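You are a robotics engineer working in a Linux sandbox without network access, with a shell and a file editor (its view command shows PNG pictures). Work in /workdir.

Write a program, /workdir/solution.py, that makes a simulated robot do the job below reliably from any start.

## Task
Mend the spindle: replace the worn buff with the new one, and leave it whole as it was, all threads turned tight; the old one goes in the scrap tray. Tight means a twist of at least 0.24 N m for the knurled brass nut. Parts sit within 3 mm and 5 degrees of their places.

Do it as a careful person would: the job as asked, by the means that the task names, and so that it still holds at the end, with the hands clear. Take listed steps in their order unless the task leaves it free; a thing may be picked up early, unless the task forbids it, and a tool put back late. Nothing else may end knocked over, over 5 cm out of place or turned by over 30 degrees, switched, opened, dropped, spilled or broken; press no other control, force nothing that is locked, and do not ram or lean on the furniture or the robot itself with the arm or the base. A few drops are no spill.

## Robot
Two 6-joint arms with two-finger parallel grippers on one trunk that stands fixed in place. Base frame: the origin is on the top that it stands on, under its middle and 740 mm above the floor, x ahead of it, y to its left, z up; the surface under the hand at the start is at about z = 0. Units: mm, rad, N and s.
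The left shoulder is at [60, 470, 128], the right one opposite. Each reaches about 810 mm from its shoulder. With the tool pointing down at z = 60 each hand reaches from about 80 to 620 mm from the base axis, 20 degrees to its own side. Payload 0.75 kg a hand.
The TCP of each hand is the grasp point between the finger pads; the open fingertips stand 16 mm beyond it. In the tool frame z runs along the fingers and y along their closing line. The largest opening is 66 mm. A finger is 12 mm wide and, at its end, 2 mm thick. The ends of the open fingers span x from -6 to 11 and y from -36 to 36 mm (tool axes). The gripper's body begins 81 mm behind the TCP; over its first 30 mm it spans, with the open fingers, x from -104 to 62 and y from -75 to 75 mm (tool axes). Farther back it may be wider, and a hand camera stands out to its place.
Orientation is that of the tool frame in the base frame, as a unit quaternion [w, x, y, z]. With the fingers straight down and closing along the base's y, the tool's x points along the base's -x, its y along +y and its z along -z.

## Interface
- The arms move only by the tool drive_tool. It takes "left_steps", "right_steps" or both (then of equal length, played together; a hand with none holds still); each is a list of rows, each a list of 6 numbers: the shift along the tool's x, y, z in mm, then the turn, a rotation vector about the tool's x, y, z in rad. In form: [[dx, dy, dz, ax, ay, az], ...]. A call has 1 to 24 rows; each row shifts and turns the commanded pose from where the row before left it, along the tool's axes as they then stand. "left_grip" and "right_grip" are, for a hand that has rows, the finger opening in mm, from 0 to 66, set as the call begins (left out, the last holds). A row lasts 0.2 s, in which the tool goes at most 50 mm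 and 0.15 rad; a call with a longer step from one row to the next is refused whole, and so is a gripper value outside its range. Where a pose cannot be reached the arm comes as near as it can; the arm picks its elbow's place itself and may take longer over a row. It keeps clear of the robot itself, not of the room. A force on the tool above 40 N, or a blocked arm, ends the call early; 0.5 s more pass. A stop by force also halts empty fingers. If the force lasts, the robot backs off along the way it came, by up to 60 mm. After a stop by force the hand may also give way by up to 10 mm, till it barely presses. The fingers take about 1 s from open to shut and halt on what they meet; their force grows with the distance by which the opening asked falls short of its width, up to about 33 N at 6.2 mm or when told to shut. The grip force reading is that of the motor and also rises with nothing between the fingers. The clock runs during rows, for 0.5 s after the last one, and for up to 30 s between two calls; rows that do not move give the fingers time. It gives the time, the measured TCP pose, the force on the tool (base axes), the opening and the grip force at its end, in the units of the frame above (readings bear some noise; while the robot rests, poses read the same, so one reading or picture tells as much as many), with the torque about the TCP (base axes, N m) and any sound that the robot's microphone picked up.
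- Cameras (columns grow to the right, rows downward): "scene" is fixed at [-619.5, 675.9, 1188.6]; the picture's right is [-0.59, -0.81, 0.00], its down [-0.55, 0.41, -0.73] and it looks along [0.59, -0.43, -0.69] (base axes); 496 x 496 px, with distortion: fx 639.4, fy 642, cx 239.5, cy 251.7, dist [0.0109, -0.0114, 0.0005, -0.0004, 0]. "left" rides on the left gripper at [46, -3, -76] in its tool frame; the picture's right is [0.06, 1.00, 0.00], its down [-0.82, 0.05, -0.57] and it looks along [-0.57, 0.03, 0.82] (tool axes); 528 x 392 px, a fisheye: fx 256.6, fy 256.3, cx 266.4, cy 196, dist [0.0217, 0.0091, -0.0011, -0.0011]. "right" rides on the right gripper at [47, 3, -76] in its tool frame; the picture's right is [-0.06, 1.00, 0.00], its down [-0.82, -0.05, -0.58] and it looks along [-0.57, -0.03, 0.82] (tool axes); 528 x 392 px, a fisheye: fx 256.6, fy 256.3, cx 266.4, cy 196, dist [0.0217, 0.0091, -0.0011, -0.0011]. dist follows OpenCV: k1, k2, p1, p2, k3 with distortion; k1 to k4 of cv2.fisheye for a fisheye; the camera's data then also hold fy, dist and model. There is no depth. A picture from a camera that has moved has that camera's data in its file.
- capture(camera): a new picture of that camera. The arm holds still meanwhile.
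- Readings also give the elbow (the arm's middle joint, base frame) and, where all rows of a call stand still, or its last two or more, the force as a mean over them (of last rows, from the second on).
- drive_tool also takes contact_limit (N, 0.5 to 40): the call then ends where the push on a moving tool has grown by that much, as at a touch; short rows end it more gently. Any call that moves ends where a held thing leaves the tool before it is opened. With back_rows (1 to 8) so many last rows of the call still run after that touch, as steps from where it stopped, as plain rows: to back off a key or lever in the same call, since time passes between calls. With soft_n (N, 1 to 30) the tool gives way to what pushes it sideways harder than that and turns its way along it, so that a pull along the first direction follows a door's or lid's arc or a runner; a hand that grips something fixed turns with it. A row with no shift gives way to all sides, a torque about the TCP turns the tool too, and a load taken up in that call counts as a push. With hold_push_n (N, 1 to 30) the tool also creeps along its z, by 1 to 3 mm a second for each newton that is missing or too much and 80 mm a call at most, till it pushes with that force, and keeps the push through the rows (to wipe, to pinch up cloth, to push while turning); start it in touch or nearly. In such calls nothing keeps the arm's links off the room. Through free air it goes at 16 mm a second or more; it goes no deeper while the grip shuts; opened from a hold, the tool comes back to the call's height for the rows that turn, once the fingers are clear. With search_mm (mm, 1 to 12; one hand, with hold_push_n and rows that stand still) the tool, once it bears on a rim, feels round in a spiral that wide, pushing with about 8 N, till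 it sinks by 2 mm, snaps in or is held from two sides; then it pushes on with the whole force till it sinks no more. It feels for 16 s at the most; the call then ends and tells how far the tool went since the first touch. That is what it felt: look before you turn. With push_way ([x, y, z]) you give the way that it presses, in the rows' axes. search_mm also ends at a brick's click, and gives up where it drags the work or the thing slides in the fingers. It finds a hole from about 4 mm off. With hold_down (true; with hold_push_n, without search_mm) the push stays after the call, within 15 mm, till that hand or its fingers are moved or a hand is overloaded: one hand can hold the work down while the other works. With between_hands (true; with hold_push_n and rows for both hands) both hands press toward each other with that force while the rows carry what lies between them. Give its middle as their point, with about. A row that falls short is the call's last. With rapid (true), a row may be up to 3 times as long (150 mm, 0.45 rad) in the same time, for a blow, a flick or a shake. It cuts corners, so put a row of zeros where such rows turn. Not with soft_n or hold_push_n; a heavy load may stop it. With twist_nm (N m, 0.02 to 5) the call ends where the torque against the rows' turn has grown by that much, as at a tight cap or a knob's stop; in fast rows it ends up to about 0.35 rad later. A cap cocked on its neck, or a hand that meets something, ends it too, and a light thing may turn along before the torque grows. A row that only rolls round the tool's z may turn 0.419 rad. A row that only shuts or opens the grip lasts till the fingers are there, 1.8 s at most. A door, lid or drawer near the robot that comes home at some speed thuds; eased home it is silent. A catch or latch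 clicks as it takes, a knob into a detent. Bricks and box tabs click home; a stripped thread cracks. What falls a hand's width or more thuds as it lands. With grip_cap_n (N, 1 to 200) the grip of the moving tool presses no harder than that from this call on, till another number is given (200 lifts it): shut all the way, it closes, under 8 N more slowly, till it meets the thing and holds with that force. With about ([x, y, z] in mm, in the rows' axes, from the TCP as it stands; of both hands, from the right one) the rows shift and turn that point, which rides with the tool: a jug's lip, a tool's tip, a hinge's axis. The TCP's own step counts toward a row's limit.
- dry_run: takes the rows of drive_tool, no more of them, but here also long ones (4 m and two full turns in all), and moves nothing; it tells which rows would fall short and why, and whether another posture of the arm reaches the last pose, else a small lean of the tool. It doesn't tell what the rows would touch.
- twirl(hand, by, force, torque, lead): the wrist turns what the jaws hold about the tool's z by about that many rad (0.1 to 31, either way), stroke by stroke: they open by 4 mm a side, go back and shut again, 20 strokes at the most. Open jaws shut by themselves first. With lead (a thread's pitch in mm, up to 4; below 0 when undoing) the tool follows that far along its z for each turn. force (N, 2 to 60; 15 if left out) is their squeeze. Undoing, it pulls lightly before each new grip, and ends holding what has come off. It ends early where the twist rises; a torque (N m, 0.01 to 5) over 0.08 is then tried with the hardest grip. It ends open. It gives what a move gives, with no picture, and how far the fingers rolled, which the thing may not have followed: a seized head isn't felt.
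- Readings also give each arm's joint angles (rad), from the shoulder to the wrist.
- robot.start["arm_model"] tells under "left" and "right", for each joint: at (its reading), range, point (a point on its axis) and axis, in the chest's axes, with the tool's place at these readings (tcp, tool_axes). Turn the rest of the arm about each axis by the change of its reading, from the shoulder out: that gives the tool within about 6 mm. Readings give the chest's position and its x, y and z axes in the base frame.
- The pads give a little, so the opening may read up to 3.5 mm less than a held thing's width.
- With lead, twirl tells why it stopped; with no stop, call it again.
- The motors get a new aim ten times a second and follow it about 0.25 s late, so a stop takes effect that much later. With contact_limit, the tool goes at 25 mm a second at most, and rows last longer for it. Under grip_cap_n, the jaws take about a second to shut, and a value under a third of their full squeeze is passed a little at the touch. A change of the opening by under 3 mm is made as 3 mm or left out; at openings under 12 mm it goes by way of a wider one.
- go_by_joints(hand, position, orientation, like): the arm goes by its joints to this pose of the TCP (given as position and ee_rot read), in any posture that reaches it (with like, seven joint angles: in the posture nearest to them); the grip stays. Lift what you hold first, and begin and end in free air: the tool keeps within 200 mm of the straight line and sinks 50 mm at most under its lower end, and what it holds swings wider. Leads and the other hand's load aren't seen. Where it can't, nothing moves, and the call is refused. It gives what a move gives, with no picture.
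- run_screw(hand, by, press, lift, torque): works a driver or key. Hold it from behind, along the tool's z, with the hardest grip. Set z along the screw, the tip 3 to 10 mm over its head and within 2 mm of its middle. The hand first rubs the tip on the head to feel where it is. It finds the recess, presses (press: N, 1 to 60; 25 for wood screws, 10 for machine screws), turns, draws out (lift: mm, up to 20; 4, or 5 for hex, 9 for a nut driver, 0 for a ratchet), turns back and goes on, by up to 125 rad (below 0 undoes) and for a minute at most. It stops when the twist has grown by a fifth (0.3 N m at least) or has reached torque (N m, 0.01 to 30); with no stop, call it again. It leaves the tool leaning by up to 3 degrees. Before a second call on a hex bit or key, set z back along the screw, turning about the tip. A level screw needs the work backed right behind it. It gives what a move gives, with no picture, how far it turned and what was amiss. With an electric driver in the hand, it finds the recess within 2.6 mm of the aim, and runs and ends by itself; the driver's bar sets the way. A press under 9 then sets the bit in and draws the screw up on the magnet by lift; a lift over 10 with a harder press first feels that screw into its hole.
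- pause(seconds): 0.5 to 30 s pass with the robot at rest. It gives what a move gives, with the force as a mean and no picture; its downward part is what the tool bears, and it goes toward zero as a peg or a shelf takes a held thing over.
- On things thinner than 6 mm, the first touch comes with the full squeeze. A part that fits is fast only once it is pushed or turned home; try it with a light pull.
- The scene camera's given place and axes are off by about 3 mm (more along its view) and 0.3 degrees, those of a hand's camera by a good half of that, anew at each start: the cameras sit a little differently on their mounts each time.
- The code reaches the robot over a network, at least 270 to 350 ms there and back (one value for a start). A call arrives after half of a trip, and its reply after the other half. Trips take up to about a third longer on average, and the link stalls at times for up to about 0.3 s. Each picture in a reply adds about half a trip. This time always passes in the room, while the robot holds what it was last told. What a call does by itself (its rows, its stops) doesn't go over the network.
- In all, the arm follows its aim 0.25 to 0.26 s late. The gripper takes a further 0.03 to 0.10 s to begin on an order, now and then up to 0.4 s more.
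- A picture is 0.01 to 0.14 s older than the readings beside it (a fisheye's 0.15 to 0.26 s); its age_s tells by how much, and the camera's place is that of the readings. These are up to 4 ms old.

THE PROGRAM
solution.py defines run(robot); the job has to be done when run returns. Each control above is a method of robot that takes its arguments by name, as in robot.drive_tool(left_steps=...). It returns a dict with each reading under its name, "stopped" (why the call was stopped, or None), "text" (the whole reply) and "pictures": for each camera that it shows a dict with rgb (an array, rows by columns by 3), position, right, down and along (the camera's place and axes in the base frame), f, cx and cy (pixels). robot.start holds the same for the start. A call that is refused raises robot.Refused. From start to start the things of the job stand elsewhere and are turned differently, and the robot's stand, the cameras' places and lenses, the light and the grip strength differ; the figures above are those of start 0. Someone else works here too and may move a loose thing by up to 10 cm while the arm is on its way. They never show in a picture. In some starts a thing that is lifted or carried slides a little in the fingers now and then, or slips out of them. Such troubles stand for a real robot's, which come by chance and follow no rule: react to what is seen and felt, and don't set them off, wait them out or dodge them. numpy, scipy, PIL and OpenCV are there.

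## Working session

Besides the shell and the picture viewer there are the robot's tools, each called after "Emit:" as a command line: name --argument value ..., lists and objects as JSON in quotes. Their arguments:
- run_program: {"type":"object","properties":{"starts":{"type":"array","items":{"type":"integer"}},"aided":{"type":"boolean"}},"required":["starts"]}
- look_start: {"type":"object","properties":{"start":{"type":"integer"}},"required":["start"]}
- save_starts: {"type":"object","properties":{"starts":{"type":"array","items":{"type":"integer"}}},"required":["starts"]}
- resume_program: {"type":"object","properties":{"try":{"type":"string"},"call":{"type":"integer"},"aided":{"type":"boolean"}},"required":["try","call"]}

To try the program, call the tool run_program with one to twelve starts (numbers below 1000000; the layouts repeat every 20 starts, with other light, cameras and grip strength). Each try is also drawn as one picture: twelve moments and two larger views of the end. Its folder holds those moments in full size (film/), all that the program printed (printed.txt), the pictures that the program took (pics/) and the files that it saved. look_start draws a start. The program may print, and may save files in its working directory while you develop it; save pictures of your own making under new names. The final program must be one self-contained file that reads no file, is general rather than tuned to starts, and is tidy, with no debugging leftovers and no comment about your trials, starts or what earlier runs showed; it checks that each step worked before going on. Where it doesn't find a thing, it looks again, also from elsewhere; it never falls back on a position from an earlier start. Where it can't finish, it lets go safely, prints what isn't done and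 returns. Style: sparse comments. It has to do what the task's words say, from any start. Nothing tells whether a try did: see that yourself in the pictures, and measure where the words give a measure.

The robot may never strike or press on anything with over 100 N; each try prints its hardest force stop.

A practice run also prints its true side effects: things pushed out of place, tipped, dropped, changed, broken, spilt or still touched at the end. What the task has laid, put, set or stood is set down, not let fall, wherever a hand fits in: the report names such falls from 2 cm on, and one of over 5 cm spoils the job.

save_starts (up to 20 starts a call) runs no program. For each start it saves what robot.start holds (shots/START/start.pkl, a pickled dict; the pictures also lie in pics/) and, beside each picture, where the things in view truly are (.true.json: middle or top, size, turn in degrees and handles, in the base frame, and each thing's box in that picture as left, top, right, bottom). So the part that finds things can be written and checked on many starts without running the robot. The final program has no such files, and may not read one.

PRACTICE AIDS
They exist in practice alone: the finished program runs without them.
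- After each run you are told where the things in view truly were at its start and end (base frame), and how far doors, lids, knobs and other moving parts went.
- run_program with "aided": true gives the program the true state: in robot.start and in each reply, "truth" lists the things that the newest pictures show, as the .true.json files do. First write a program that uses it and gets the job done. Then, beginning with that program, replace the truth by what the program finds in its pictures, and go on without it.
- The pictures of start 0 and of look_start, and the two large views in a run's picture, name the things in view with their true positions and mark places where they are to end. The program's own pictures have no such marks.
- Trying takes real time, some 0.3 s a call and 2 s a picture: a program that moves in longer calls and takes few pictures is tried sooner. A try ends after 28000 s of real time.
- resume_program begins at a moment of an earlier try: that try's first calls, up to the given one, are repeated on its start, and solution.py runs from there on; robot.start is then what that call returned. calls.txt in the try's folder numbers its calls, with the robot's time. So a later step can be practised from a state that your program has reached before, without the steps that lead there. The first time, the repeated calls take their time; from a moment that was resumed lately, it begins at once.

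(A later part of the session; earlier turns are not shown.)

```bash
cd /workdir; cat src/a_base.py src/b_things.py
```

```text
import copy
from contextlib import suppress
from functools import cached_property
from itertools import chain, product

import cv2
import numpy as np
from scipy.spatial import ConvexHull
from scipy.spatial.transform import Rotation

UP = np.array([0.0, 0.0, 1.0])


class Trouble(Exception):
    """A step cannot be done."""


class Slipped(Trouble):
    """The part has left the fingers of this arm."""

    def __init__(self, arm, part):
        super().__init__(f"the {part.name} slipped away")
        self.arm, self.where, arm.held = arm, arm.where(), None


class Variable:
    def but(self, **changes):
        other = copy.copy(self)
        vars(other).update(changes)
        return other


# ---------------------------------------------------------------- geometry

def rot(v):
    return cv2.Rodrigues(np.asarray(v, float))[0]


def rotvec(R):
    return Rotation.from_matrix(R).as_rotvec()


def frame(R=None, p=(0, 0, 0)):
    M = np.eye(4)
    if R is not None:
        M[:3, :3] = R
    M[:3, 3] = p
    return M


def inv(M):
    return frame(M[:3, :3].T, -M[:3, :3].T @ M[:3, 3])


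def apply(M, P):
    return np.asarray(P, float) @ M[:3, :3].T + M[:3, 3]


def unit(v):
    return v / (np.linalg.norm(v, axis=-1, keepdims=True) + 1e-12)


def offset(A, B):
    """The shift and turn that take pose B to pose A."""
    return np.r_[A[:3, 3] - B[:3, 3], rotvec(A[:3, :3] @ B[:3, :3].T)]


def nudged(M, d):
    return frame(rot(d[3:]) @ M[:3, :3], M[:3, 3] + d[:3])


def along(axis, p):
    """A pose at p whose z lies along axis."""
    x = unit(np.cross([0.0, 1.0, 0.0], axis) if abs(axis[1]) < 0.9 else np.cross(axis, UP))
    return frame(np.c_[x, np.cross(axis, x), axis], p)


def spread_in(M, shift, turn):
    """A pose covariance with these deviations along and about the axes of M."""
    T = np.kron(np.eye(2), M[:3, :3])
    return T @ np.diag(np.square(np.r_[shift, turn])) @ T.T


def apart(a, b):
    """The distance as seen from above."""
    return np.linalg.norm(np.asarray(a)[..., :2] - np.asarray(b)[..., :2], axis=-1)


def lean(axis, up=UP):
    """Degrees between an axis and the direction up."""
    return np.degrees(np.arccos(np.clip(axis @ up, -1, 1)))


def ring_of(radius, z=0.0):
    a = np.arange(24) * np.pi / 12
    return np.c_[radius * np.cos(a), radius * np.sin(a), np.full(24, z)]


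# ---------------------------------------------------------------- shapes

class Turned:
    """A body of revolution, as frusta (low radius, high radius, low z, high z) from the bottom up."""

    def __init__(self, steps, bore=0.0):
        self.steps = np.array(steps, float)
        self.bore = bore
        self.rings = sorted({ring for a, b, z0, z1 in steps for ring in ((a, z0), (b, z1))})
        if bore:
            self.rings += [(bore, steps[0][2]), (bore, steps[-1][3])]
        self.corners = np.vstack([ring_of(r, z) for r, z in self.rings])

    def edges(self, eye, gap):
        """Points and tangents of the rims and of the outline as seen from eye."""
        points, tangents = [], []
        for r, z in self.rings:
            n = max(12, int(2 * np.pi * r / gap))
            a = (np.arange(n) + 0.5) * 2 * np.pi / n
            points.append(np.c_[r * np.cos(a), r * np.sin(a), np.full(n, z)])
            tangents.append(np.c_[-np.sin(a), np.cos(a), np.zeros(n)])
        for r0, r1, z0, z1 in self.steps:
            slope = (r1 - r0) / (z1 - z0)
            c = (r0 + slope * (eye[2] - z0)) / max(np.hypot(*eye[:2]), 1e-6)
            n = int(1.5 * (z1 - z0) / gap)
            if abs(c) > 0.9 or not n:
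                continue
            t = (np.arange(n) + 0.5) / n
            for side in (-1, 1):
                a = np.arctan2(eye[1], eye[0]) + side * np.arccos(c)
                out = np.array([np.cos(a), np.sin(a), 0])
                points.append(np.outer(r0 + (r1 - r0) * t, out) + np.outer(z0 + (z1 - z0) * t, UP))
                tangents.append(np.tile(slope * out + UP, (n, 1)))
        return np.vstack(points), np.vstack(tangents)

    def hides(self, P, eye, slack=0.15):
        D = eye - P
        dz = np.where(np.abs(D[:, 2]) < 1e-9, 1e-9, D[:, 2])
        hidden = np.zeros(len(P), bool)
        for k, (r0, r1, z0, z1) in enumerate(self.steps):
            based = k > 0 and self.steps[k - 1, 1] >= r0
            capped = k + 1 < len(self.steps) and self.steps[k + 1, 0] >= r1
            ta = (z0 + (-slack if based else slack) - P[:, 2]) / dz
            tb = (z1 + (slack if capped else -slack) - P[:, 2]) / dz
            t0, t1 = np.maximum(np.minimum(ta, tb), 0), np.minimum(np.maximum(ta, tb), 1)
            slope = (r1 - r0) / (z1 - z0)
            r, dr = r0 - slack + slope * (P[:, 2] - z0), slope * D[:, 2]
            a = D[:, 0] ** 2 + D[:, 1] ** 2 - dr ** 2
            b = P[:, 0] * D[:, 0] + P[:, 1] * D[:, 1] - r * dr
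            c = P[:, 0] ** 2 + P[:, 1] ** 2 - r ** 2
            tm = np.clip(-b / np.where(np.abs(a) < 1e-9, 1e-9, a), t0, t1)
            hidden |= (t1 > t0) & (np.min([(a * t + 2 * b) * t + c for t in (t0, t1, tm)], 0) < 0)
        ends = [P + D * np.maximum((z - P[:, 2]) / dz, 0)[:, None] for z in (self.steps[0, 2], self.steps[-1, 3])]
        return hidden & (np.maximum(*[np.hypot(*end[:, :2].T) for end in ends]) > self.bore + 0.01)


class Slab:
    """A flat block with a bevelled rim, given as (inset, z) pairs. Only its outline counts as an edge."""

    def __init__(self, half, rim):
        self.half, self.rim = np.array(half, float), np.array(rim, float)

    def edges(self, eye, gap):
        points, tangents = [], []
        for k in (0, 1):
            for side in (-1, 1):
                out = self.half[k] - self.rim[:, 0]
                i = np.argmax(np.arctan2(out - side * eye[k], eye[2] - self.rim[:, 1]))
                along = np.arange(4 - self.half[1 - k], self.half[1 - k] - 4, gap)
                P = np.zeros((len(along), 3))
                P[:, k], P[:, 1 - k], P[:, 2] = side * out[i], along, self.rim[i, 1]
                points.append(P)
                tangents.append(np.tile(np.eye(3)[1 - k], (len(P), 1)))
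        return np.vstack(points), np.vstack(tangents)

    def hides(self, P, eye):
        return np.zeros(len(P), bool)


class Lines:
    """Straight edges that hide nothing."""

    def __init__(self, ends):
        self.ends = np.array(ends, float)

    def edges(self, eye, gap):
        runs = [np.linspace(a, b, 2 + int(np.linalg.norm(b - a) / gap)) for a, b in self.ends]
        return np.vstack(runs), np.vstack([np.tile(unit(r[-1] - r[0]), (len(r), 1)) for r in runs])

    def hides(self, P, eye):
        return np.zeros(len(P), bool)


class Lump:
    """A convex body that only hides things."""

    def __init__(self, corners):
        self.corners = np.array(corners, float)
        self.faces = ConvexHull(self.corners).equations

    def hides(self, P, eye, margin=0.8):
        start = P @ self.faces[:, :3].T + self.faces[:, 3] - margin
        rate = (eye - P) @ self.faces[:, :3].T
        t = -start / np.where(np.abs(rate) < 1e-9, 1e-9, rate)
        return np.where(rate < 0, t, 0).max(1).clip(0) < np.where(rate >= 0, t, 1).min(1).clip(None, 1)


def discs(*rows):
    return [(r, r, z0, z1) for r, z0, z1 in rows]


# ---------------------------------------------------------------- the spindle, its parts and the hand

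# Colours against the table top: ranges of the logarithms of brightness, red share and blue share.
WOOD = (-0.8, 0.6), (-0.11, 0.11), (-0.2, 0.2)
RED = (-9, 9), (0.45, 9), (-0.1, 9)
YELLOW = (-2, 2), (-0.1, 0.4), (-9, -0.2)
GREY = (-2, 2), (-0.27, -0.05), (0.1, 0.38)
COPPER = (-2, 2), (0.1, 0.42), (-0.35, 0.12)


class Part(Variable):
    """A ring on the spindle. It is gripped by its top step, with the hand pitched by so many degrees.

    The fingertips stop tips mm above its underside. On the table, place is the middle of that underside.
    Its paints are its main colour and, if that is a telling one, the colour of its top step.
    """

    def __init__(self, name, paints, steps, pitch, tips, soft=False):
        self.name, self.paints, self.steps, self.pitch, self.tips, self.soft = name, paints, steps, pitch, tips, soft
        self.squeeze = 2 if soft else 200
        self.shape = Turned(discs(*steps), BORE)
        self.radius = max(s[0] for s in steps)
        self.width, self.height = 2 * steps[-1][0], steps[-1][2]
        self.opening = min(66, self.width + 22)
        self.seat = self.place = self.arm = None
        self.up, self.loose, self.pitches = UP, False, list(PADS)

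    def rest_at(self, M):
        """Note its pose, or None if that is not known. A slight lean counts as none."""
        self.place, self.up = (None, UP) if M is None else (M[:3, 3], M[:3, 2])
        if len(self.steps) == 1 and self.up[2] < 0:
            self.place, self.up = self.place + self.up * self.height, -self.up
        if abs(self.up[2]) > np.cos(np.radians(6)):
            self.up = UP * np.sign(self.up[2])

    def overturned(self):
        """The part as it is gripped when it lies upside down: across its width or, if too wide, by its rim."""
        steps = [(r, self.height - z1, self.height - z0) for r, z0, z1 in self.steps[::-1]]
        twin = Part(self.name, self.paints, steps, 0, 4.0)
        twin.place, twin.up, twin.arm, twin.pitches = self.place + self.up * self.height, -self.up, self.arm, [0]
        twin.width, twin.opening = 2 * self.radius, min(66, 2 * self.radius + 18)
        if twin.width > 60:
            twin.pitch, twin.width, twin.opening = RIM_PITCH, self.steps[0][2], 48
        return twin

    def postures(self):
        """How it may rest with its middle above the origin: flat, on its rim or propped up."""
        ring = ring_of(1.0)
        ups = np.vstack([UP, -UP, ring[::2]] + [unit(ring[k::4] + z * UP) for k, z in enumerate((3, -3, 1.2, -1.2))])
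        poses = [along(up, -up * self.height / 2) for up in ups]
        return [frame(p=-UP * apply(M, self.shape.corners)[:, 2].min()) @ M for M in poses]


BORE, SHAFT_TOP, THREAD_END, SHOULDER = 6.2, 176.0, 160.0, 40.0
BUFF = [(44.9, 0, 17.9), (20, 17.9, 32)]
BASE = [(Slab((50, 70), [(0, 1), (0, 8.5), (2.6, 11.7)]), frame()),
        (Turned([(30, 22, 12, SHOULDER)]), frame())]
SHAFT = Turned(discs((5.8, SHOULDER, SHAFT_TOP - 1)))
TIP = [(Turned(discs((5, SHAFT_TOP - 0.35, SHAFT_TOP - 0.15))), frame())]
BASE += [(Turned(discs((5.4, 12, 15))), frame(p=(x, y, 0))) for x in (-35.7, 35.7) for y in (-55.7, 55.7)]


def make_parts():
    """The stack from the bottom up, and the new buff. A buff sits so low that the palm must lean past the shaft."""
    stack = [Part("worn buff", [GREY], BUFF, 42, 20.0),
             Part("brush", [COPPER], [(45.1, 0, 17.1), (26.7, 17.1, 17.8), (20.1, 17.8, 32)], 20, 20.0),
             Part("spacer", [RED], [(14.1, 0, 16)], 20, 3.0),
             Part("burnisher", [YELLOW], [(38.2, 0, 14), (20.1, 14, 28)], 20, 16.0, soft=True),
             Part("flange", [GREY], [(24.1, 0, 4), (15.1, 4, 14)], 20, 5.8),
             Part("nut", [YELLOW], [(11.4, 0, 4), (18.1, 4, 16)], 0, 2.0)]
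    z = SHOULDER
    for part in stack:
        part.seat, z = z, z + part.height
    new = Part("new buff", [GREY, RED], BUFF, 42, 20.0)
    new.seat = SHOULDER
    return stack, new


def spindle_bodies(stack):
    low = stack[-1].seat + stack[-1].height if stack else SHOULDER
    shaft = [(Turned(discs((6, low, SHAFT_TOP - 2), (5, SHAFT_TOP - 2, SHAFT_TOP))), frame())] if low < SHAFT_TOP - 2 else []
    return BASE + shaft + [(part.shape, frame(p=(0, 0, part.seat))) for part in stack]


# One finger in the tool frame, with y counted outward from the end of its pad.
FINGER_EDGES = np.array([[[8.4, 0.09, 16.24], [0.6, -0.07, 15.9]],
                         [[-2.0, 0.23, 14.13], [-21.44, 5.37, -41.72]],
                         [[8.54, 3.73, 14.59], [16.03, 17.99, -21.31]]])
FINGER_LUMPS = [[(9.3, 0, 16.5), (-0.7, 0, 16.5), (9.3, 2.5, 16.5), (-0.7, 2.5, 16.5),
                 (-25, 6, -53), (17, 5, -33), (18.5, 23, -33), (-25, 30, -53)],
                [(17, 5, -33), (20, 30, -33), (23, 7, -45), (23, 36, -42), (23, 7, -72), (23, 45, -72),
                 (-25, 6, -53), (-25, 40, -53), (-25, 7, -72), (-25, 45, -72)]]
FINGER_CORNER = np.array([9.3, 0, 16.5])
PALM = -76.0


def on_finger(points, side, gap):
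    return (np.array(points, float) + [0, gap / 2, 0]) * [1, side, 1]


def hand_balls(gap):
    """Balls (x, y, z, radius) in the tool frame that cover the fingers, the gripper's body and the wrist."""
    finger = [(4.3, 2, 12, 5), (3, 7, -5, 11), (0, 12, -25, 18), (0, 22, -55, 26)]
    balls = [(x, side * (y + gap / 2), z, r) for x, y, z, r in finger for side in (-1, 1)]
    balls += [(x, y, -100, 28) for x in (-80, -21, 38) for y in (-51, 0, 51)]
    return np.array(balls + [(0, 0, z, 50) for z in (-150, -200, -250)], float)


# Where on the pads a part's axis should pass, for each pitch of the hand, and how near the shoulder that pitch works.
PADS = {0: (0.3, 0, 8), 20: (3.5, 0, 8), 42: (7, 0, 14)}
RIM_PITCH = 57
NEAREST = {0: 150, 20: 205, 42: 250, RIM_PITCH: 340}
TRAY_HALF, TRAY_RIM, TRAY_FLOOR = np.array([75.0, 85.0]), 35.0, 4.0
```

```bash
cd /workdir; cat src/c_vision.py
```

```text
# ---------------------------------------------------------------- pictures

def tones(rgb, power=0.5):
    """Brightness and two colour differences. Edges stand out best at a low power, and lie true at a high one."""
    r, g, b = np.moveaxis((np.maximum(rgb.astype(np.float32) + 8, 0) / 256) ** power * 256, -1, 0)
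    return np.stack([(r + g + b) / 3, 1.2 * (r - g), 0.6 * (r + g) - 1.2 * b], -1)


class View:
    """A picture, its lens, and the bodies (in the camera's frame) that stand in the way."""

    def __init__(self, picture):
        self.rgb = np.asarray(picture["rgb"])
        self.size = np.array(self.rgb.shape[1::-1])
        self.focus = np.array([picture["f"], picture.get("fy", picture["f"])], float)
        self.centre = np.array([picture["cx"], picture["cy"]], float)
        self.dist = np.r_[np.array(picture.get("dist", []), float), np.zeros(5)]
        self.fisheye = picture.get("model") == "fisheye"
        axes = np.array([picture["right"], picture["down"], picture["along"]], float).T
        self.pose = frame(Rotation.from_matrix(axes).as_matrix(), picture["position"])
        self.screens = []
        self.mask = np.zeros(self.rgb.shape[:2], bool)
        self.q = None

    @cached_property
    def floats(self):
        return self.rgb.astype(np.float32)

    @cached_property
    def ridges(self):
        smooth = cv2.GaussianBlur(tones(self.rgb), (0, 0), 1.1)
        gx, gy = cv2.Sobel(smooth, cv2.CV_32F, 1, 0) / 8, cv2.Sobel(smooth, cv2.CV_32F, 0, 1) / 8
        g = [np.linalg.norm(gx * np.cos(a) + gy * np.sin(a), axis=2) for a in np.arange(8) * np.pi / 8]
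        ridges = np.array([cv2.GaussianBlur(np.tanh(np.maximum(g[k] - g[k - 4], 0) / 6), (0, 0), 1.0) for k in range(8)])
        ridges[:, self.mask] = 0.15
        ridges[:, [0, -1]] = ridges[:, :, [0, -1]] = 0.1
        return ridges

    @cached_property
    def hues(self):
        """Each pixel's colour against that of the table top: logarithms of brightness, red share and blue share."""
        r, g, b = np.moveaxis(np.log(cv2.GaussianBlur(self.floats, (0, 0), 1.2) + 4), 2, 0)
        colours = np.dstack([g, r - g, b - g])
        seen, uv = self.sees(grid((60, -480), (420, 480), 10.0))
        table = self.lookup(colours, uv)[seen] if seen.sum() > 50 else colours.reshape(-1, 3)
        warm = (table[:, 1] - table[:, 2] > 0.3) & (table[:, 1] < 0.7)
        return colours - np.median(table[warm] if warm.sum() > 20 else table, 0)

    def painted(self, colour):
        low, high = np.transpose(colour)
        return ((self.hues > low) & (self.hues < high)).all(-1) & ~self.mask

    def pixels(self, P):
        k = self.dist
        if self.fisheye:
            r = np.hypot(P[..., 0], P[..., 1]) + 1e-9
            t = np.minimum(np.arctan2(r, P[..., 2]), 1.7)
            s = t * t
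            xy = P[..., :2] * (t * (1 + s * (k[0] + s * (k[1] + s * (k[2] + s * k[3])))) / r)[..., None]
        else:
            x, y = np.moveaxis(P[..., :2] / np.maximum(P[..., 2:], 1e-3), -1, 0).clip(-1.5, 1.5)
            s = x * x + y * y
            g = 1 + s * (k[0] + s * (k[1] + s * k[4]))
            xy = np.stack([x * g + 2 * k[2] * x * y + k[3] * (s + 2 * x * x),
                           y * g + k[2] * (s + 2 * y * y) + 2 * k[3] * x * y], -1)
        return xy * self.focus + self.centre

    def rays(self, uv):
        aim = uv = np.asarray(uv, float)
        for _ in range(4):
            xy = (aim - self.centre) / self.focus
            t = np.linalg.norm(xy, axis=-1, keepdims=True) + 1e-9
            ray = np.concatenate([xy * np.sin(t) / t, np.cos(t)] if self.fisheye else [xy, t * 0 + 1], -1)
            aim = aim + uv - self.pixels(ray)
        return unit(ray)

    def inside(self, uv, margin=3):
        return ((uv > margin) & (uv < self.size - 1 - margin)).all(-1)

    def sees(self, points):
        """Which points of the room lie in the picture and clear of the fingers, and their pixels."""
        uv = self.pixels(apply(inv(self.pose), points))
        return self.inside(uv) & ~self.lookup(self.mask, uv), uv

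    def lookup(self, image, uv):
        at = np.clip(np.round(uv).astype(int), 0, self.size - 1)
        return image[at[..., 1], at[..., 0]]

    def cover(self, P):
        """The pixels within the outline of points in the camera's frame."""
        mask = np.zeros(self.mask.shape, np.uint8)
        cv2.fillConvexPoly(mask, cv2.convexHull(self.pixels(P).astype(np.int32)), 1)
        return mask

    def screen(self, shape, M):
        """Note a body in the way, at pose M in the camera."""
        self.screens.append((shape, M))
        self.mask |= cv2.dilate(self.cover(apply(M, shape.corners)), np.ones((5, 5), np.uint8)) > 0

    def share(self, pixels, points):
        """The share of the visible points of the room that fall on these pixels."""
        seen, uv = self.sees(points)
        return self.lookup(pixels, uv)[seen].sum() / max(seen.sum(), 8)

    def cells(self, pixels, z=0.0):
        """The cells of the table that, at height z, are seen to fall on these pixels."""
        seen, uv = self.sees(TABLE + UP * z)
        return seen & self.lookup(pixels, uv)

    def outline(self, M, bodies, gap=2.0, screened=True):
        """The visible edge points of bodies at pose M in the camera: points, pixels and normals."""
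        eye = inv(M)[:3, 3]
        found = [(B, *shape.edges(apply(np.linalg.inv(B), eye), gap)) for shape, B in bodies]
        P = np.vstack([apply(B, p) for B, p, _ in found])
        D = np.vstack([d @ B[:3, :3].T for B, _, d in found])
        uv = self.pixels(apply(M, P))
        keep = self.inside(uv) if screened else np.ones(len(P), bool)
        for shape, B in bodies + [(s, inv(M) @ B) for s, B in self.screens if screened]:
            back = np.linalg.inv(B)
            keep[keep] = ~shape.hides(apply(back, P[keep]), apply(back, eye))
        P, D, uv = P[keep], D[keep], uv[keep]
        along = unit(self.pixels(apply(M, P + 0.1 * D)) - uv)
        return P, uv, np.c_[along[:, 1], -along[:, 0]]

    def nearest_edges(self, uv, normals, width):
        """How far along each normal the likeliest edge lies, and its contrast."""
        reach = np.ceil(2.2 * width) + 2.5
        s = np.arange(-reach, reach + 0.01, 0.5)
        rgb, rows = 0, np.arange(len(uv))[:, None]
        for aside in (-1.2, 0, 1.2):
            at = (uv + aside * normals[:, ::-1] * [-1, 1])[:, None] + s[:, None] * normals[:, None]
            rgb = rgb + cv2.remap(self.floats, at.astype(np.float32), None, cv2.INTER_CUBIC,
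                                  borderMode=cv2.BORDER_REPLICATE) / 3
        g, true = (np.linalg.norm(t[:, 4:] - t[:, :-4], axis=2) / 2 for t in (tones(rgb), tones(rgb, 1.7)))
        s = s[2:-2]
        peak = (g[:, 4:-4] >= g[:, 3:-5]) & (g[:, 4:-4] > g[:, 5:-3])
        k = (peak * np.sqrt(g[:, 4:-4]) * np.exp(-0.5 * (s[4:-4] / (1.2 * width)) ** 2)).argmax(1)[:, None] + 4
        contrast = g[rows, k][:, 0] * peak.any(1)
        k += true[rows, k + np.arange(-2, 3)].argmax(1)[:, None] - 2
        a, b, c = true[rows, k + np.arange(-1, 2)].T
        return s[k[:, 0]] + 0.5 * np.clip(0.5 * (a - c) / np.minimum(a - 2 * b + c, -1e-6), -0.5, 0.5), contrast

    def edge_strength(self, uv, normals):
        """From 0 to 1: how clear an edge with that normal lies at each pixel."""
        way = np.round(np.arctan2(normals[..., 1], normals[..., 0]) * 8 / np.pi).astype(int) % 8
        at = np.clip(np.round(uv).astype(int), 0, self.size - 1)
        return self.ridges[way, at[..., 1], at[..., 0]]


class Fit:
    """The pose of bodies in a picture, refined on their edges from pose M, with a prior about pose mean."""

    def __init__(self, view, bodies, M, spread, mean=None, widths=(3, 2, 1.5, 1.2, 1.2)):
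        mean = M if mean is None else mean
        prior = np.linalg.inv(spread) if np.ndim(spread) == 2 else np.diag(1 / np.square(spread))
        self.pose, self.count, self.support, self.info = M, 0, 0.0, np.zeros((6, 6))
        for width in widths:
            P, uv, normals = view.outline(M, bodies)
            if len(P) < 12:
                return
            miss, contrast = view.nearest_edges(uv, normals, width)
            X = apply(M, P)
            G = np.stack([((view.pixels(X + 0.01 * e) - uv) * normals).sum(1) * 100 for e in np.eye(3)], 1)
            J = np.c_[G, np.cross(X - M[:3, 3], G)]
            sure, pull, step = np.clip((contrast - 2) / 8, 0, 1), prior @ offset(M, mean), np.zeros(6)
            for k in range(5):
                w = sure / (1 + ((miss - J @ step) / (width * (0.5 if k else 1))) ** 2) ** 2
                info = J.T @ (J * w[:, None])
                step = np.linalg.solve(info + prior, J.T @ (w * miss) - pull)
            M = nudged(M, step)
        self.pose, self.count, self.info = M, len(P), info
        self.support = float((np.clip((contrast - 2) / 4, 0, 1) * (np.abs(miss - J @ step) < 0.9)).mean())


def best_aim(view, bodies, M, reach):
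    """M turned about the camera so that the outline lies best on the picture's edges, within reach pixels."""
    span = np.arange(-reach, reach + 1, 1.5)
    shifts = np.stack(np.meshgrid(span, span), -1).reshape(-1, 1, 2)
    found = []
    for roll in np.linspace(-1, 1, 5) * reach / 350:
        rolled = frame(rot(unit(M[:3, 3]) * roll)) @ M
        _, uv, normals = view.outline(rolled, bodies, 5.0)
        if len(uv) >= 12:
            score = view.edge_strength(uv + shifts, normals).mean(1)
            a, b = view.rays([uv.mean(0), uv.mean(0) + shifts[score.argmax(), 0]])
            found.append((score.max(), frame(rot(np.cross(a, b))) @ rolled))
    return max(found, key=lambda f: f[0])[1] if found else M


def camera_mount(view, mount, gap):
    """The camera's pose on the hand, corrected by where the fingers appear."""
    bodies = [(Lines([on_finger(edge, side, gap) for edge in FINGER_EDGES for side in (-1, 1)]), frame())]
    M = inv(mount)
    P, uv, normals = view.outline(M, bodies)
    shifts = np.stack(np.meshgrid(np.arange(-4, 4.1, 0.5), np.arange(-4, 4.1, 0.5), np.arange(-8, 8.1, 1)), -1)
    shifts = shifts.reshape(-1, 1, 3)
    score = view.edge_strength(view.pixels(apply(M, P) + shifts), normals).mean(1)
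    first = frame(p=shifts[score.argmax(), 0]) @ M
    fit = Fit(view, bodies, first, (2, 2, 3, 0.003, 0.003, 0.003), M, (2, 1.5, 1, 1))
    return inv(fit.pose), fit.support


def grid(low, high, step):
    x, y = np.meshgrid(*[np.arange(a, b + step / 2, step) for a, b in zip(low, high)], indexing="ij")
    return np.stack([x, y, 0 * x], -1)


CELL = 5.0
TABLE = grid((-100, -600), (700, 600), CELL)


def at_cells(values, places):
    i, j = np.moveaxis(np.round((places - TABLE[0, 0])[..., :2] / CELL).astype(int), -1, 0)
    return values[i.clip(0, TABLE.shape[0] - 1), j.clip(0, TABLE.shape[1] - 1)]


def distance_from(cells):
    return CELL * cv2.distanceTransform((~cells).astype(np.uint8), cv2.DIST_L2, 5).clip(0, 1000)


def scan(view, bodies, around, reach):
    """Scores and likely places of bodies on the table within reach of a point, the likeliest first."""
    found = []
    for centre in around + grid((-reach, -reach), (reach, reach), 50.0).reshape(-1, 3):
        M = inv(view.pose) @ frame(p=centre)
        far = np.linalg.norm(M[:3, 3])
        if far < 900 and view.inside(view.pixels(M[:3, 3]), -20):
            size = far / view.focus[0]
            P, _, normals = view.outline(M, bodies, max(5 * size, 4.0), screened=False)
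            shifts = grid((-25, -25), (25, 25), max(1.8 * size, 1.5)).reshape(-1, 1, 3)
            score = view.edge_strength(view.pixels(apply(M, P + shifts)), normals).mean(1)
            found.append((score.max(), centre + shifts[score.argmax(), 0]))
    return sorted(found, key=lambda f: -f[0])


def fit_resting(view, bodies, pose, doubt=10.0, tilt=0.05):
    C = inv(view.pose)
    return Fit(view, bodies, C @ pose, spread_in(C, [doubt] * 2 + [doubt / 2], [tilt] * 3), widths=(4, 3, 2, 1.5, 1.2, 1.2))


def blots(view, paint, radius, z, allowed):
    """Points at height z over allowed cells where a colour stands out from its surroundings, the likeliest first."""
    cells = (view.cells(view.painted(paint), z) & allowed).astype(np.float32)
    near, wide = (cv2.GaussianBlur(cells, (0, 0), k * radius / CELL) for k in (0.6, 1.5))
    score = (near - wide) * allowed
    peaks = (score == cv2.dilate(score, np.ones((9, 9)))) & (score > 0.1)
    return TABLE[peaks][np.argsort(-score[peaks])] + UP * z


def colour_match(view, part, M):
    """The share of the part's main colour within its outline at pose M, and just outside it."""
    corners, middle = apply(M, part.shape.corners), apply(M, UP * part.height / 2)
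    inner, rim, outer = (view.cover(middle + (corners - middle) * k) > 0 for k in (1, 1.2, 1.6))
    paint = view.painted(part.paints[0])
    return [paint[zone].sum() / max((zone & ~view.mask).sum(), 20) for zone in (inner, outer & ~rim)]


def fit_fallen(view, part, allowed):
    """The best fit of a part that may lie in any way on the allowed cells, or None."""
    fits = []
    for paint, radius, z in zip(part.paints, (part.radius, part.width / 2), (part.height / 2, part.height - 7)):
        for M in part.postures():
            painted = apply(M, UP * z)
            for blot in blots(view, paint, radius, painted[2], allowed)[:4]:
                for _, place in scan(view, [(part.shape, M)], blot - painted, 0):
                    fits.append(fit_resting(view, [(part.shape, frame())], frame(p=place) @ M, 12, 0.15))
    fits = [f for f in fits if f.support > 0.6 and f.count > 3 * part.radius
            and at_cells(allowed, apply(view.pose @ f.pose, UP * part.height / 2))
            and -10 < apply(view.pose @ f.pose, part.shape.corners)[:, 2].min() < 36]
    fits.sort(key=lambda f: f.count * (0.6 - f.support))
    view.fits = [(f, *colour_match(view, part, f.pose)) for f in fits]  #dev
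    note("   fallen", *["%.2f/%d %s %.2f/%.2f" % (f.support, f.count, np.r_[(view.pose @ f.pose)[:3, 3], lean((view.pose @ f.pose)[:3, 2])].round(), i, o) for f, i, o in view.fits[:12:4]])  #dev
    for fit in fits:
        inside, outside = colour_match(view, part, fit.pose)
        if inside + fit.support > 1.18 and inside > 0.28 and (outside < 0.12 or fit.support > 0.75 and part.radius > 30):
            return fit
    return None


def fit_held(view, part, mount, hold):
    """The part between the fingers. It may have slid on the pads, pivoted about their closing line, or be squashed."""
    shapes = [[(part.shape, np.diag([1, s, 1, 1]))] for s in ((0.96, 0.92, 0.94, 0.98, 1) if part.soft else [1])]
    C, pivot = inv(mount), np.array([3.0, 0, 10])
    shifts = grid((-7, -7), (7, 7), 0.75).reshape(-1, 1, 3)[..., [0, 2, 1]]
    tilts, starts, scores = np.radians(np.arange(-30, 31, 3)), [], []
    for tilt in tilts:
        R = rot([0, tilt, 0])
        T = frame(R, pivot - R @ pivot) @ along(hold.axis, hold.point)
        P, _, normals = view.outline(C @ T, shapes[0], 3.0)
        score = view.edge_strength(view.pixels(apply(C, apply(T, P) + shifts)), normals).sum(1) / max(len(P), 20)
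        starts.append(C @ frame(p=shifts[score.argmax(), 0]) @ T)
        scores.append(score.max())
    padded = np.r_[0, scores, 0]
    peaks = [k for k in np.argsort(scores)[::-1] if scores[k] >= max(padded[k], padded[k + 2])][:3]
    guesses = [(starts[k], tilts[k]) for k in peaks] + [(C @ along(hold.axis, hold.point), 0)]
    fits = [(Fit(view, bodies, M, spread_in(C, (3, 1, 3), (0.03, 0.12, 0.03)), widths=(2, 1.5, 1.2, 1.2)), tilt)
            for M, tilt in guesses for bodies in shapes]
    return max(fits, key=lambda f: f[0].support - 0.3 * abs(f[1]))[0]


def tray_cells(view):
    return view.cells(view.painted(RED)) & view.cells(view.painted(RED), TRAY_RIM)


def tray_middle(views, buff):
    """The place where the tray's outline takes in the most red, if the pictures show nearly all of it."""
    hidden = [] if buff is None else [apart(TABLE, buff) < 55]
    red = np.any([tray_cells(view) for view in views] + hidden, 0).astype(np.float32)
    patch = grid((-115, -115), (115, 115), CELL)
    outlines = [(np.abs(patch @ rot(UP * turn))[..., :2] <= TRAY_HALF).all(-1) for turn in np.arange(18) * np.pi / 18]
    cover = np.max([cv2.filter2D(red, -1, outline / outline.sum(), borderType=cv2.BORDER_CONSTANT) for outline in outlines], 0)
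    return TABLE[cover > 0.98 * cover.max()].mean(0) if cover.max() > 0.75 else None
```

```bash
cd /workdir; cat src/d_arm.py
```

```text
# ---------------------------------------------------------------- arms

JOINTS = [0, 1, 3, 4, 5, 6]
FRICTION = np.array([0.0055, 0.0056, 0.007, 0.003, 0.003, 0.003])
DROOP = np.array([0, 0.0098, 0.01, 0, 0.0015, 0])
# What the readings may be off by: the stand, the plate's turn, joint zeros, joint scales, the hand's seat.
ERROR_SPREAD = np.r_[30, 30, 3, 0.1, 0.012, 0.012, 0.012, 0.04, 0.04, 0.04, [0.008] * 6, [1.0] * 3, [0.008] * 3]
MID_POSTURE = np.array([0, 0, 1.8, 0, 1.0, 0])
LOOKOUT = np.array([-0.34, 1.58, 0, 1.9, 0])


def rows_through(poses):
    steps = [inv(a) @ b for a, b in zip(poses, poses[1:])]
    return [np.r_[step[:3, 3], rotvec(step[:3, :3])].tolist() for step in steps]


class Hold(Variable):
    """A point and an axis in the tool frame, and the direction up in which that axis is to point.

    That leaves one freedom. Either a rolling joint keeps a fixed angle, or the hand is turned aside by swing.
    """

    def __init__(self, point, axis, swing=0.0, side=(0, 1, 0)):
        self.point, self.axis, self.up = np.array(point, float), unit(np.array(axis, float)), UP
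        self.swing, self.roll, self.side = swing, 0.0, np.array(side, float)
        self.fixed = None if swing else 3 if self.axis[2] > -0.87 else 5

    @staticmethod
    def pitched(degrees, swing=0.0):
        return Hold((0, 0, 0), [-np.sin(np.radians(degrees)), 0, -np.cos(np.radians(degrees))], swing)

    @staticmethod
    def edgewise(degrees, way, swing=0.0):
        """Pitched with one finger above the other; way says which."""
        return Hold((0, 0, 0), [0, way * np.sin(np.radians(degrees)), -np.cos(np.radians(degrees))], swing, (way, 0, 0))

    @staticmethod
    def on(part, pitch=None, swing=0.0):
        """The hold whose point is the middle of the part's underside."""
        pitch = part.pitch if pitch is None else pitch
        hold, pad = Hold.pitched(pitch, swing), np.array(PADS[pitch], float)
        return hold.but(point=pad - hold.axis * (part.tips + (pad - FINGER_CORNER) @ hold.axis))

    @property
    def axes(self):
        """As rows: the ways ahead, to the left and up, in the tool frame."""
        ahead = unit(np.cross(self.side, self.axis))
        return np.array([ahead, np.cross(self.axis, ahead), self.axis])

    def swung(self, swing):
        return Hold(self.point, self.axis, swing, self.side)

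    def suits(self, part):
        """Whether the part sits square enough for the shaft, with the palm above its tip at the seat."""
        tip = self.point + self.axis * (SHAFT_TOP - part.seat)
        return self.axis @ Hold.on(part).axis > np.cos(np.radians(12)) and tip[2] > PALM


class Arm:
    """One arm: its kinematics, what its camera has shown about their errors, and its moves."""

    def __init__(self, robot, side):
        self.robot, self.side = robot, side
        start = robot.start
        model = start["arm_model"][side]
        chest = frame(np.array(start["chest axes"], float).T, start["chest position"])
        self.zero = np.array(model["at"])[JOINTS]
        self.limits = np.array(model["range"])[JOINTS]
        self.pivots = apply(chest, np.array(model["point"])[JOINTS])
        self.axes = unit(np.array(model["axis"])[JOINTS] @ chest[:3, :3].T)
        self.tool = chest @ frame(Rotation.from_matrix(np.array(model["tool_axes"]).T).as_matrix(), model["tcp"])
        self.shoulder, self.clockwise = self.pivots[1], np.sign(self.axes[5] @ self.tool[:3, 2])
        self.heading = self.bearing(self.tool[:3, 3])
        self.error, self.doubt = np.zeros(len(ERROR_SPREAD)), np.diag(ERROR_SPREAD ** 2)
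        self.lag = np.array([DROOP + FRICTION, DROOP - FRICTION])
        self.take(start)
        self.command = self.chain(self.q)[0]
        self.mount = inv(self.command) @ View(start["pictures"][side]).pose
        self.hold, self.held, self.views, self.stop = Hold.pitched(0), None, [], ""

    def chain(self, q):
        """The tool's pose, and each joint's axis and pivot."""
        M, axes, pivots = np.eye(4), [], []
        for axis, pivot, turn in zip(self.axes, self.pivots, q - self.zero):
            axes.append(M[:3, :3] @ axis)
            pivots.append(apply(M, pivot))
            R = rot(axis * turn)
            M = M @ frame(R, pivot - R @ pivot)
        return M @ self.tool, np.array(axes), np.array(pivots)

    def true_chain(self, q, error=None):
        e = self.error if error is None else error
        M, axes, pivots = self.chain(q + e[4:10] + e[10:16] * (q - MID_POSTURE - [self.zero[0], 0, 0, 0, 0, 0]))
        return frame(p=e[:3]) @ M @ frame(rot(e[19:22]), e[16:19]), axes, pivots + e[:3]

    def pose(self, q=None):
        return self.true_chain(self.q if q is None else q)[0]

    def where(self, hold=None):
        return apply(self.pose(), (hold or self.hold).point)

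    def tilt(self, q=None):
        return lean(self.pose(q)[:3, :3] @ self.hold.axis, self.hold.up)

    def take(self, reply):
        """Note a reply's readings, with the joint angles made to agree with the finer reading of the pose."""
        w, x, y, z = reply[self.side + "_ee_rot"]
        read = frame(Rotation.from_quat([x, y, z, w]).as_matrix(), reply[self.side + "_position"])
        q = np.array(reply[self.side + "_joint angles"], float)[JOINTS]
        M, axes, pivots = self.chain(q)
        weight = np.array([1, 1, 1, 100, 100, 100])
        J = np.vstack([np.cross(axes, M[:3, 3] - pivots).T, axes.T]) * weight[:, None]
        self.q = q + np.linalg.solve(J.T @ J + 900 * np.eye(6), J.T @ (offset(read, M) * weight))
        self.gap = reply[self.side + "_finger_gap"]
        self.reply = reply
        return reply

    def bearing(self, target):
        return np.arctan2(*(np.asarray(target)[:2] - self.shoulder[:2])[::-1])

    def outward(self, target, swing=0.0):
        return rot(UP * (self.bearing(target) + swing))[:, 0]

    def solve(self, hold, target, q=None):
        """Joint angles that put the hold's point at target; None if out of reach."""
        if q is None:
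            q = np.r_[self.zero[0] + (self.bearing(target) - self.heading) * np.sign(self.axes[0, 2]), MID_POSTURE[1:]]
            q[4:] += hold.side[0] * np.array([-hold.side[0], self.clockwise * np.pi / 2])
        q = np.array(q, float)
        free = np.arange(6) != hold.fixed
        q[~free] = hold.roll
        ahead, weight = self.outward(target, hold.swing), 200.0 * free.all()
        for _ in range(40):
            M, axes, pivots = self.true_chain(q)
            point, axis, side = apply(M, hold.point), M[:3, :3] @ hold.axis, M[:3, :3] @ hold.side
            miss = np.r_[target - point, 200 * (hold.up - axis), -weight * side @ ahead]
            if np.abs(miss).max() < 0.02:
                return q if q[2] > 0.33 else None
            J = np.c_[np.cross(axes, point - pivots), 200 * np.cross(axes, axis), weight * np.cross(axes, side) @ ahead]
            step = np.linalg.solve(J[free] @ J[free].T + 10 * np.eye(free.sum()), J[free] @ miss)
            q[free] += step * min(1, 0.4 / np.abs(step).max())
            q = np.clip(q, self.limits[:, 0] + 0.03, self.limits[:, 1] - 0.03)
        return None

    def reach(self, hold, target, q):
        """Joint angles near q for target. At the end of its reach, the hand leans a little."""
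        for lean_in in (0, 0.015, 0.03, 0.06, 0.12):
            leaning = hold.but(up=unit(hold.up - lean_in * self.outward(target)))
            for guess in (q, None):
                found = self.solve(leaning, target, guess)
                if found is not None:
                    return found
        return None

    def call(self, name, **arguments):
        return self.take(getattr(self.robot, name)(**arguments))

    def play(self, rows, goal, gap=None, **options):
        """Run rows that lead to the commanded pose goal. False if they were cut short."""
        if gap is not None:
            options[self.side + "_grip"] = float(gap)
        for k in range(0, len(rows), 24):
            reply = self.call("drive_tool", **{self.side + "_steps": rows[k:k + 24]}, **options)
            if reply["stopped"] or "out of reach" in reply["text"]:
                self.sync()
                self.stop = reply["stopped"] or "out of reach"
                break
        else:
            self.command, self.stop = goal, ""
        self.check_grip()
        return not self.stop

    def check_grip(self):
        if self.held and self.gap < self.held.width - 9:
            raise Slipped(self, self.held)

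    def send(self, commands, **options):
        """Play commanded joint angles, a row each."""
        poses = [self.command]
        for q in commands:
            goal, last = self.chain(q)[0], poses[-1]
            d = offset(goal, last)
            n = int(max(np.linalg.norm(d[:3]) / 48, np.linalg.norm(d[3:]) / 0.145)) + 1
            poses += [nudged(last, d * k / n) for k in range(1, n + 1)]
        return self.play(rows_through(poses), poses[-1], **options)

    def can_take(self, hold, *targets):
        """Whether the hand gets to these places one after the other, clear of the robot itself."""
        path = [self.solve(hold, target) for target in targets]
        if any(q is None for q in path):
            return False
        poses = [self.command] + [self.chain(q)[0] for q in np.vstack([np.linspace(self.q, path[0], 9)[1:], path])]
        return "short" not in self.robot.dry_run(**{self.side + "_steps": rows_through(poses)})["text"]

    def rest(self, q=None):
        """The command under which the joints stay at q with no pull on their friction."""
        q = self.q if q is None else q
        return q - self.lag.mean(0) * self.load(q)

    def load(self, q):
        """Droop and friction grow with the arm's reach and with what it carries."""
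        M, _, pivots = self.chain(q)
        elbow, wrist, hand = (np.vstack([pivots[[2, 4]], M[:3, 3]]) - self.shoulder) @ self.outward(pivots[4])
        weight = 1.15 if self.held and self.held.radius > 20 else 1.0
        return np.array([1, weight * max(0.5, 1 + elbow / 190 + (hand - wrist) / 800), weight, 1, 1, 1])

    def sync(self, q=None):
        """Make the command known again: that for staying put or, by the joints, for another posture."""
        self.command, goal = self.chain(self.rest())[0], self.chain(self.rest(q))[0]
        x, y, z, w = Rotation.from_matrix(goal[:3, :3]).as_quat()
        with suppress(self.robot.Refused):
            self.call("go_by_joints", hand=self.side, position=goal[:3, 3].tolist(), orientation=[w, x, y, z],
                      like=np.insert(self.q if q is None else q, 2, 0).tolist())
            self.command = goal

    def glide(self, path, learn=True, **options):
        """Follow joint angles, leading each joint by its friction, and let the lead go at the end."""
        way, commands, last = np.zeros(6), [], self.q
        for q in path:
            way = np.where(np.abs(q - last) > 4e-4, np.sign(q - last), way)
            commands.append(self.rest(q) + way * self.load(q) * (self.lag[0] - self.lag[1]) / 2)
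            last = q
        gain = np.array([0.3, 0.7, 0.6, 0.25, 0.25, 0.25]) * (1 if len(path) < 4 else 0.6)
        free = self.send(commands + commands[-1:] * 3 + [self.rest(last)], **options)
        if free and learn:
            miss = np.clip(self.joint_miss(last) / self.load(last), -0.006, 0.006)
            self.lag += gain * miss * np.array([way < 0, way > 0])
            middle, half = self.lag.mean(0), np.clip((self.lag[0] - self.lag[1]) / 2, 0.3 * FRICTION, 2.5 * FRICTION)
            self.lag = np.array([middle + half, middle - half])
        return free

    def joint_miss(self, q):
        """Reading less q, with what the fixed rolling joint is off by put down to the other one."""
        miss, fixed = self.q - q, self.hold.fixed
        if fixed == 3:
            miss[5] += miss[3] * (self.chain(q)[1][3] @ self.chain(q)[1][5])
            miss[3] = 0
        return miss

    def line(self, hold, targets, pace):
        """Joint angles along straight lines through targets, pace mm a row."""
        path, last = [self.q], self.where(hold)
        for target in targets:
            n = int(np.linalg.norm(target - last) / pace) + 1
            for point in np.linspace(last, target, n + 1)[1:]:
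                q = self.reach(hold, point, path[-1])
                path += [] if q is None else [q]
            if q is None:
                raise Trouble(f"the {self.side} hand cannot reach {np.round(target)}")
            last = np.asarray(target, float)
        return path[1:]

    def move(self, *targets, hold=None, pace=25.0, **options):
        """Carry the hold's point straight through targets. A change of hold is spread over the way."""
        path = self.line(hold or self.hold, targets, pace)
        self.hold = hold or self.hold
        first = self.solve(self.hold, self.where(), self.q)
        surplus = self.q - (path[0] if first is None else first)
        path = [path[0]] * max(0, int(np.abs(surplus).max() / 0.08) + 1 - len(path)) + path
        fade = np.linspace(1, 0, len(path) + 1)[1:]
        return self.glide([q + f * surplus for q, f in zip(path, fade)], **options)

    def swing(self, *postures):
        """Go through postures, joint by joint."""
        path = [self.q]
        for q in postures:
            path += list(np.linspace(path[-1], q, int(np.abs(q - path[-1]).max() / 0.1) + 2)[1:])
        return self.glide(path[1:])

    def stand_by(self, heading=15):
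        """Draw the hand back and up, then turn the arm by so many degrees toward the middle."""
        inward = -np.sign(self.shoulder[1]) * np.radians(heading) - self.heading
        q = np.r_[self.zero[0] + inward * np.sign(self.axes[0, 2]), LOOKOUT]
        if not self.swing(np.r_[self.q[0], LOOKOUT], q):
            self.sync(q)

    def settle(self, target, across=1.0, height=1.0, tries=4):
        for _ in range(tries):
            d = target - self.where()
            if np.hypot(*d[:2]) < across and abs(d[2]) < height and self.tilt() < 1:
                break
            self.move(target, pace=10.0)

    def dipped(self, z, q=None):
        """The posture in which the shoulder alone has brought the hold's point to height z."""
        q = np.array(self.q if q is None else q)
        for _ in range(2):
            M, axes, pivots = self.true_chain(q)
            point = apply(M, self.hold.point)
            q[1] += (z - point[2]) / np.cross(axes[1], point - pivots[1])[2]
        return q

    def poise(self, target, above, across=0.5):
        """Hover where a dip of the shoulder leads to target. The last trim is by the wrist, the shortest lever."""
        for _ in range(6):
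            q = self.dipped(target[2])
            M, axes, pivots = self.true_chain(q)
            point = apply(M, self.hold.point)
            d, z = (target - point)[:2], self.where()[2] - target[2]
            note("   poise", d, "%.1f %.1f" % (z, self.tilt(q)))  #dev
            if np.hypot(*d) > 2.5 or abs(z - above) > 2.5 or self.tilt(q) > 1.2:
                self.glide([self.dipped(target[2] + above, self.line(self.hold, [target], 50)[-1])])
            elif np.hypot(*d) > across:
                J = np.cross(axes, point - pivots).T[:2] * [0, 0, 0, 1, 1, 0]
                step = J.T @ np.linalg.solve(J @ J.T + 400 * np.eye(2), d)
                self.glide([self.q + step * (np.abs(step) > 6e-4)])
            else:
                break

    def dip(self, z):
        """Go to height z by the shoulder alone, while friction keeps the other joints where they are."""
        self.glide(np.linspace(self.q, self.dipped(z), 4)[1:], learn=False)
        return self.where()[2]

    def slide(self, dz, pace=6.0, **options):
        """Go up or down from where the hand is, and keep its lean. Returns how far it went."""
        hold = self.hold.but(roll=self.q[self.hold.fixed or 0], up=self.pose()[:3, :3] @ self.hold.axis)
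        start = self.where()
        self.glide(self.line(hold, [start + UP * dz], pace), learn=False, **options)
        return self.where()[2] - start[2]

    def wound(self):
        """How far the wrist has rolled clockwise from its middle."""
        return self.q[5] * self.clockwise

    def roll(self, by, gap=None, step=0.41, **options):
        """Turn about the tool's z, clockwise from above, once the fingers have gone to gap."""
        n = int(abs(by) / step) + 1
        rows = [[0.0] * 6] * (gap is not None) + [[0, 0, 0, 0, 0, float(by / n)]] * n
        return self.play(rows, self.command @ frame(rot(UP * by)), gap, **options)

    def grip(self, gap, **options):
        self.play([[0.0] * 6], self.command, gap, **options)

    def take_hold(self, part):
        """Shut the fingers; False if it is not the part's width that stops them."""
        self.grip(0, grip_cap_n=part.squeeze)
        if self.stop:
            self.grip(0)
        note("grip", part.name, self.gap, self.reply[self.side + "_gripper_force"])  #dev
        self.held = part if -7 < self.gap - part.width < 2 else None
        return self.held is not None

    def let_go(self, gap):
        self.held = None
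        self.send([self.rest()])
        self.grip(gap)

    def shoot(self):
        return self.robot.capture(camera=self.side)["pictures"][self.side], self.q

    def develop(self, picture, q):
        view = View(picture)
        view.pose, view.q = self.pose(q) @ self.mount, q
        for corners in (on_finger(lump, side, self.gap) for lump in FINGER_LUMPS for side in (-1, 1)):
            view.screen(Lump(corners), inv(self.mount))
        return view

    def look(self):
        return self.develop(*self.shoot())

    def calibrate(self, pictures):
        mounts = [camera_mount(View(picture), self.mount, self.gap) for picture in pictures]
        best = max(support for _, support in mounts)
        good = [offset(mount, self.mount) for mount, support in mounts if support >= 0.85 * best]
        note("mount", [round(s, 2) for _, s in mounts], np.median(good, 0)[:3], np.ptp(good, axis=0)[:3])  #dev
        self.mount = nudged(self.mount, np.median(good, 0))

    def reckon_again(self, view):
        """An earlier picture, placed by what has been learnt since."""
        view.pose = self.pose(view.q) @ self.mount
        return view

    def spindle_in_camera(self, spindle, q, error):
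        return inv(self.true_chain(q, error)[0] @ self.mount) @ spindle @ frame(rot(UP * error[3]))

    def expect(self, spindle, q):
        """Where the spindle should appear in the camera, and how that depends on the errors."""
        M = self.spindle_in_camera(spindle, q, self.error)
        steps = np.diag(ERROR_SPREAD * 0.01)
        J = np.array([offset(self.spindle_in_camera(spindle, q, self.error + s), M) / s.sum() for s in steps]).T
        return M, J

    def learn(self, spindle, fit, q):
        """A Kalman step on the errors, from one sighting of the spindle."""
        noise = 6 * np.linalg.inv(fit.info + np.diag([1e-4] * 3 + [1.0] * 3)) + np.diag([0.2] * 3 + [0.0012] * 3) ** 2
        before = self.error
        for _ in range(2):
            M, J = self.expect(spindle, q)
            gain = self.doubt @ J.T @ np.linalg.inv(J @ self.doubt @ J.T + noise)
            self.error = before + gain @ (offset(fit.pose, M) + J @ (self.error - before))
        self.doubt = self.doubt - gain @ J @ self.doubt + np.diag(ERROR_SPREAD * 0.004) ** 2
```

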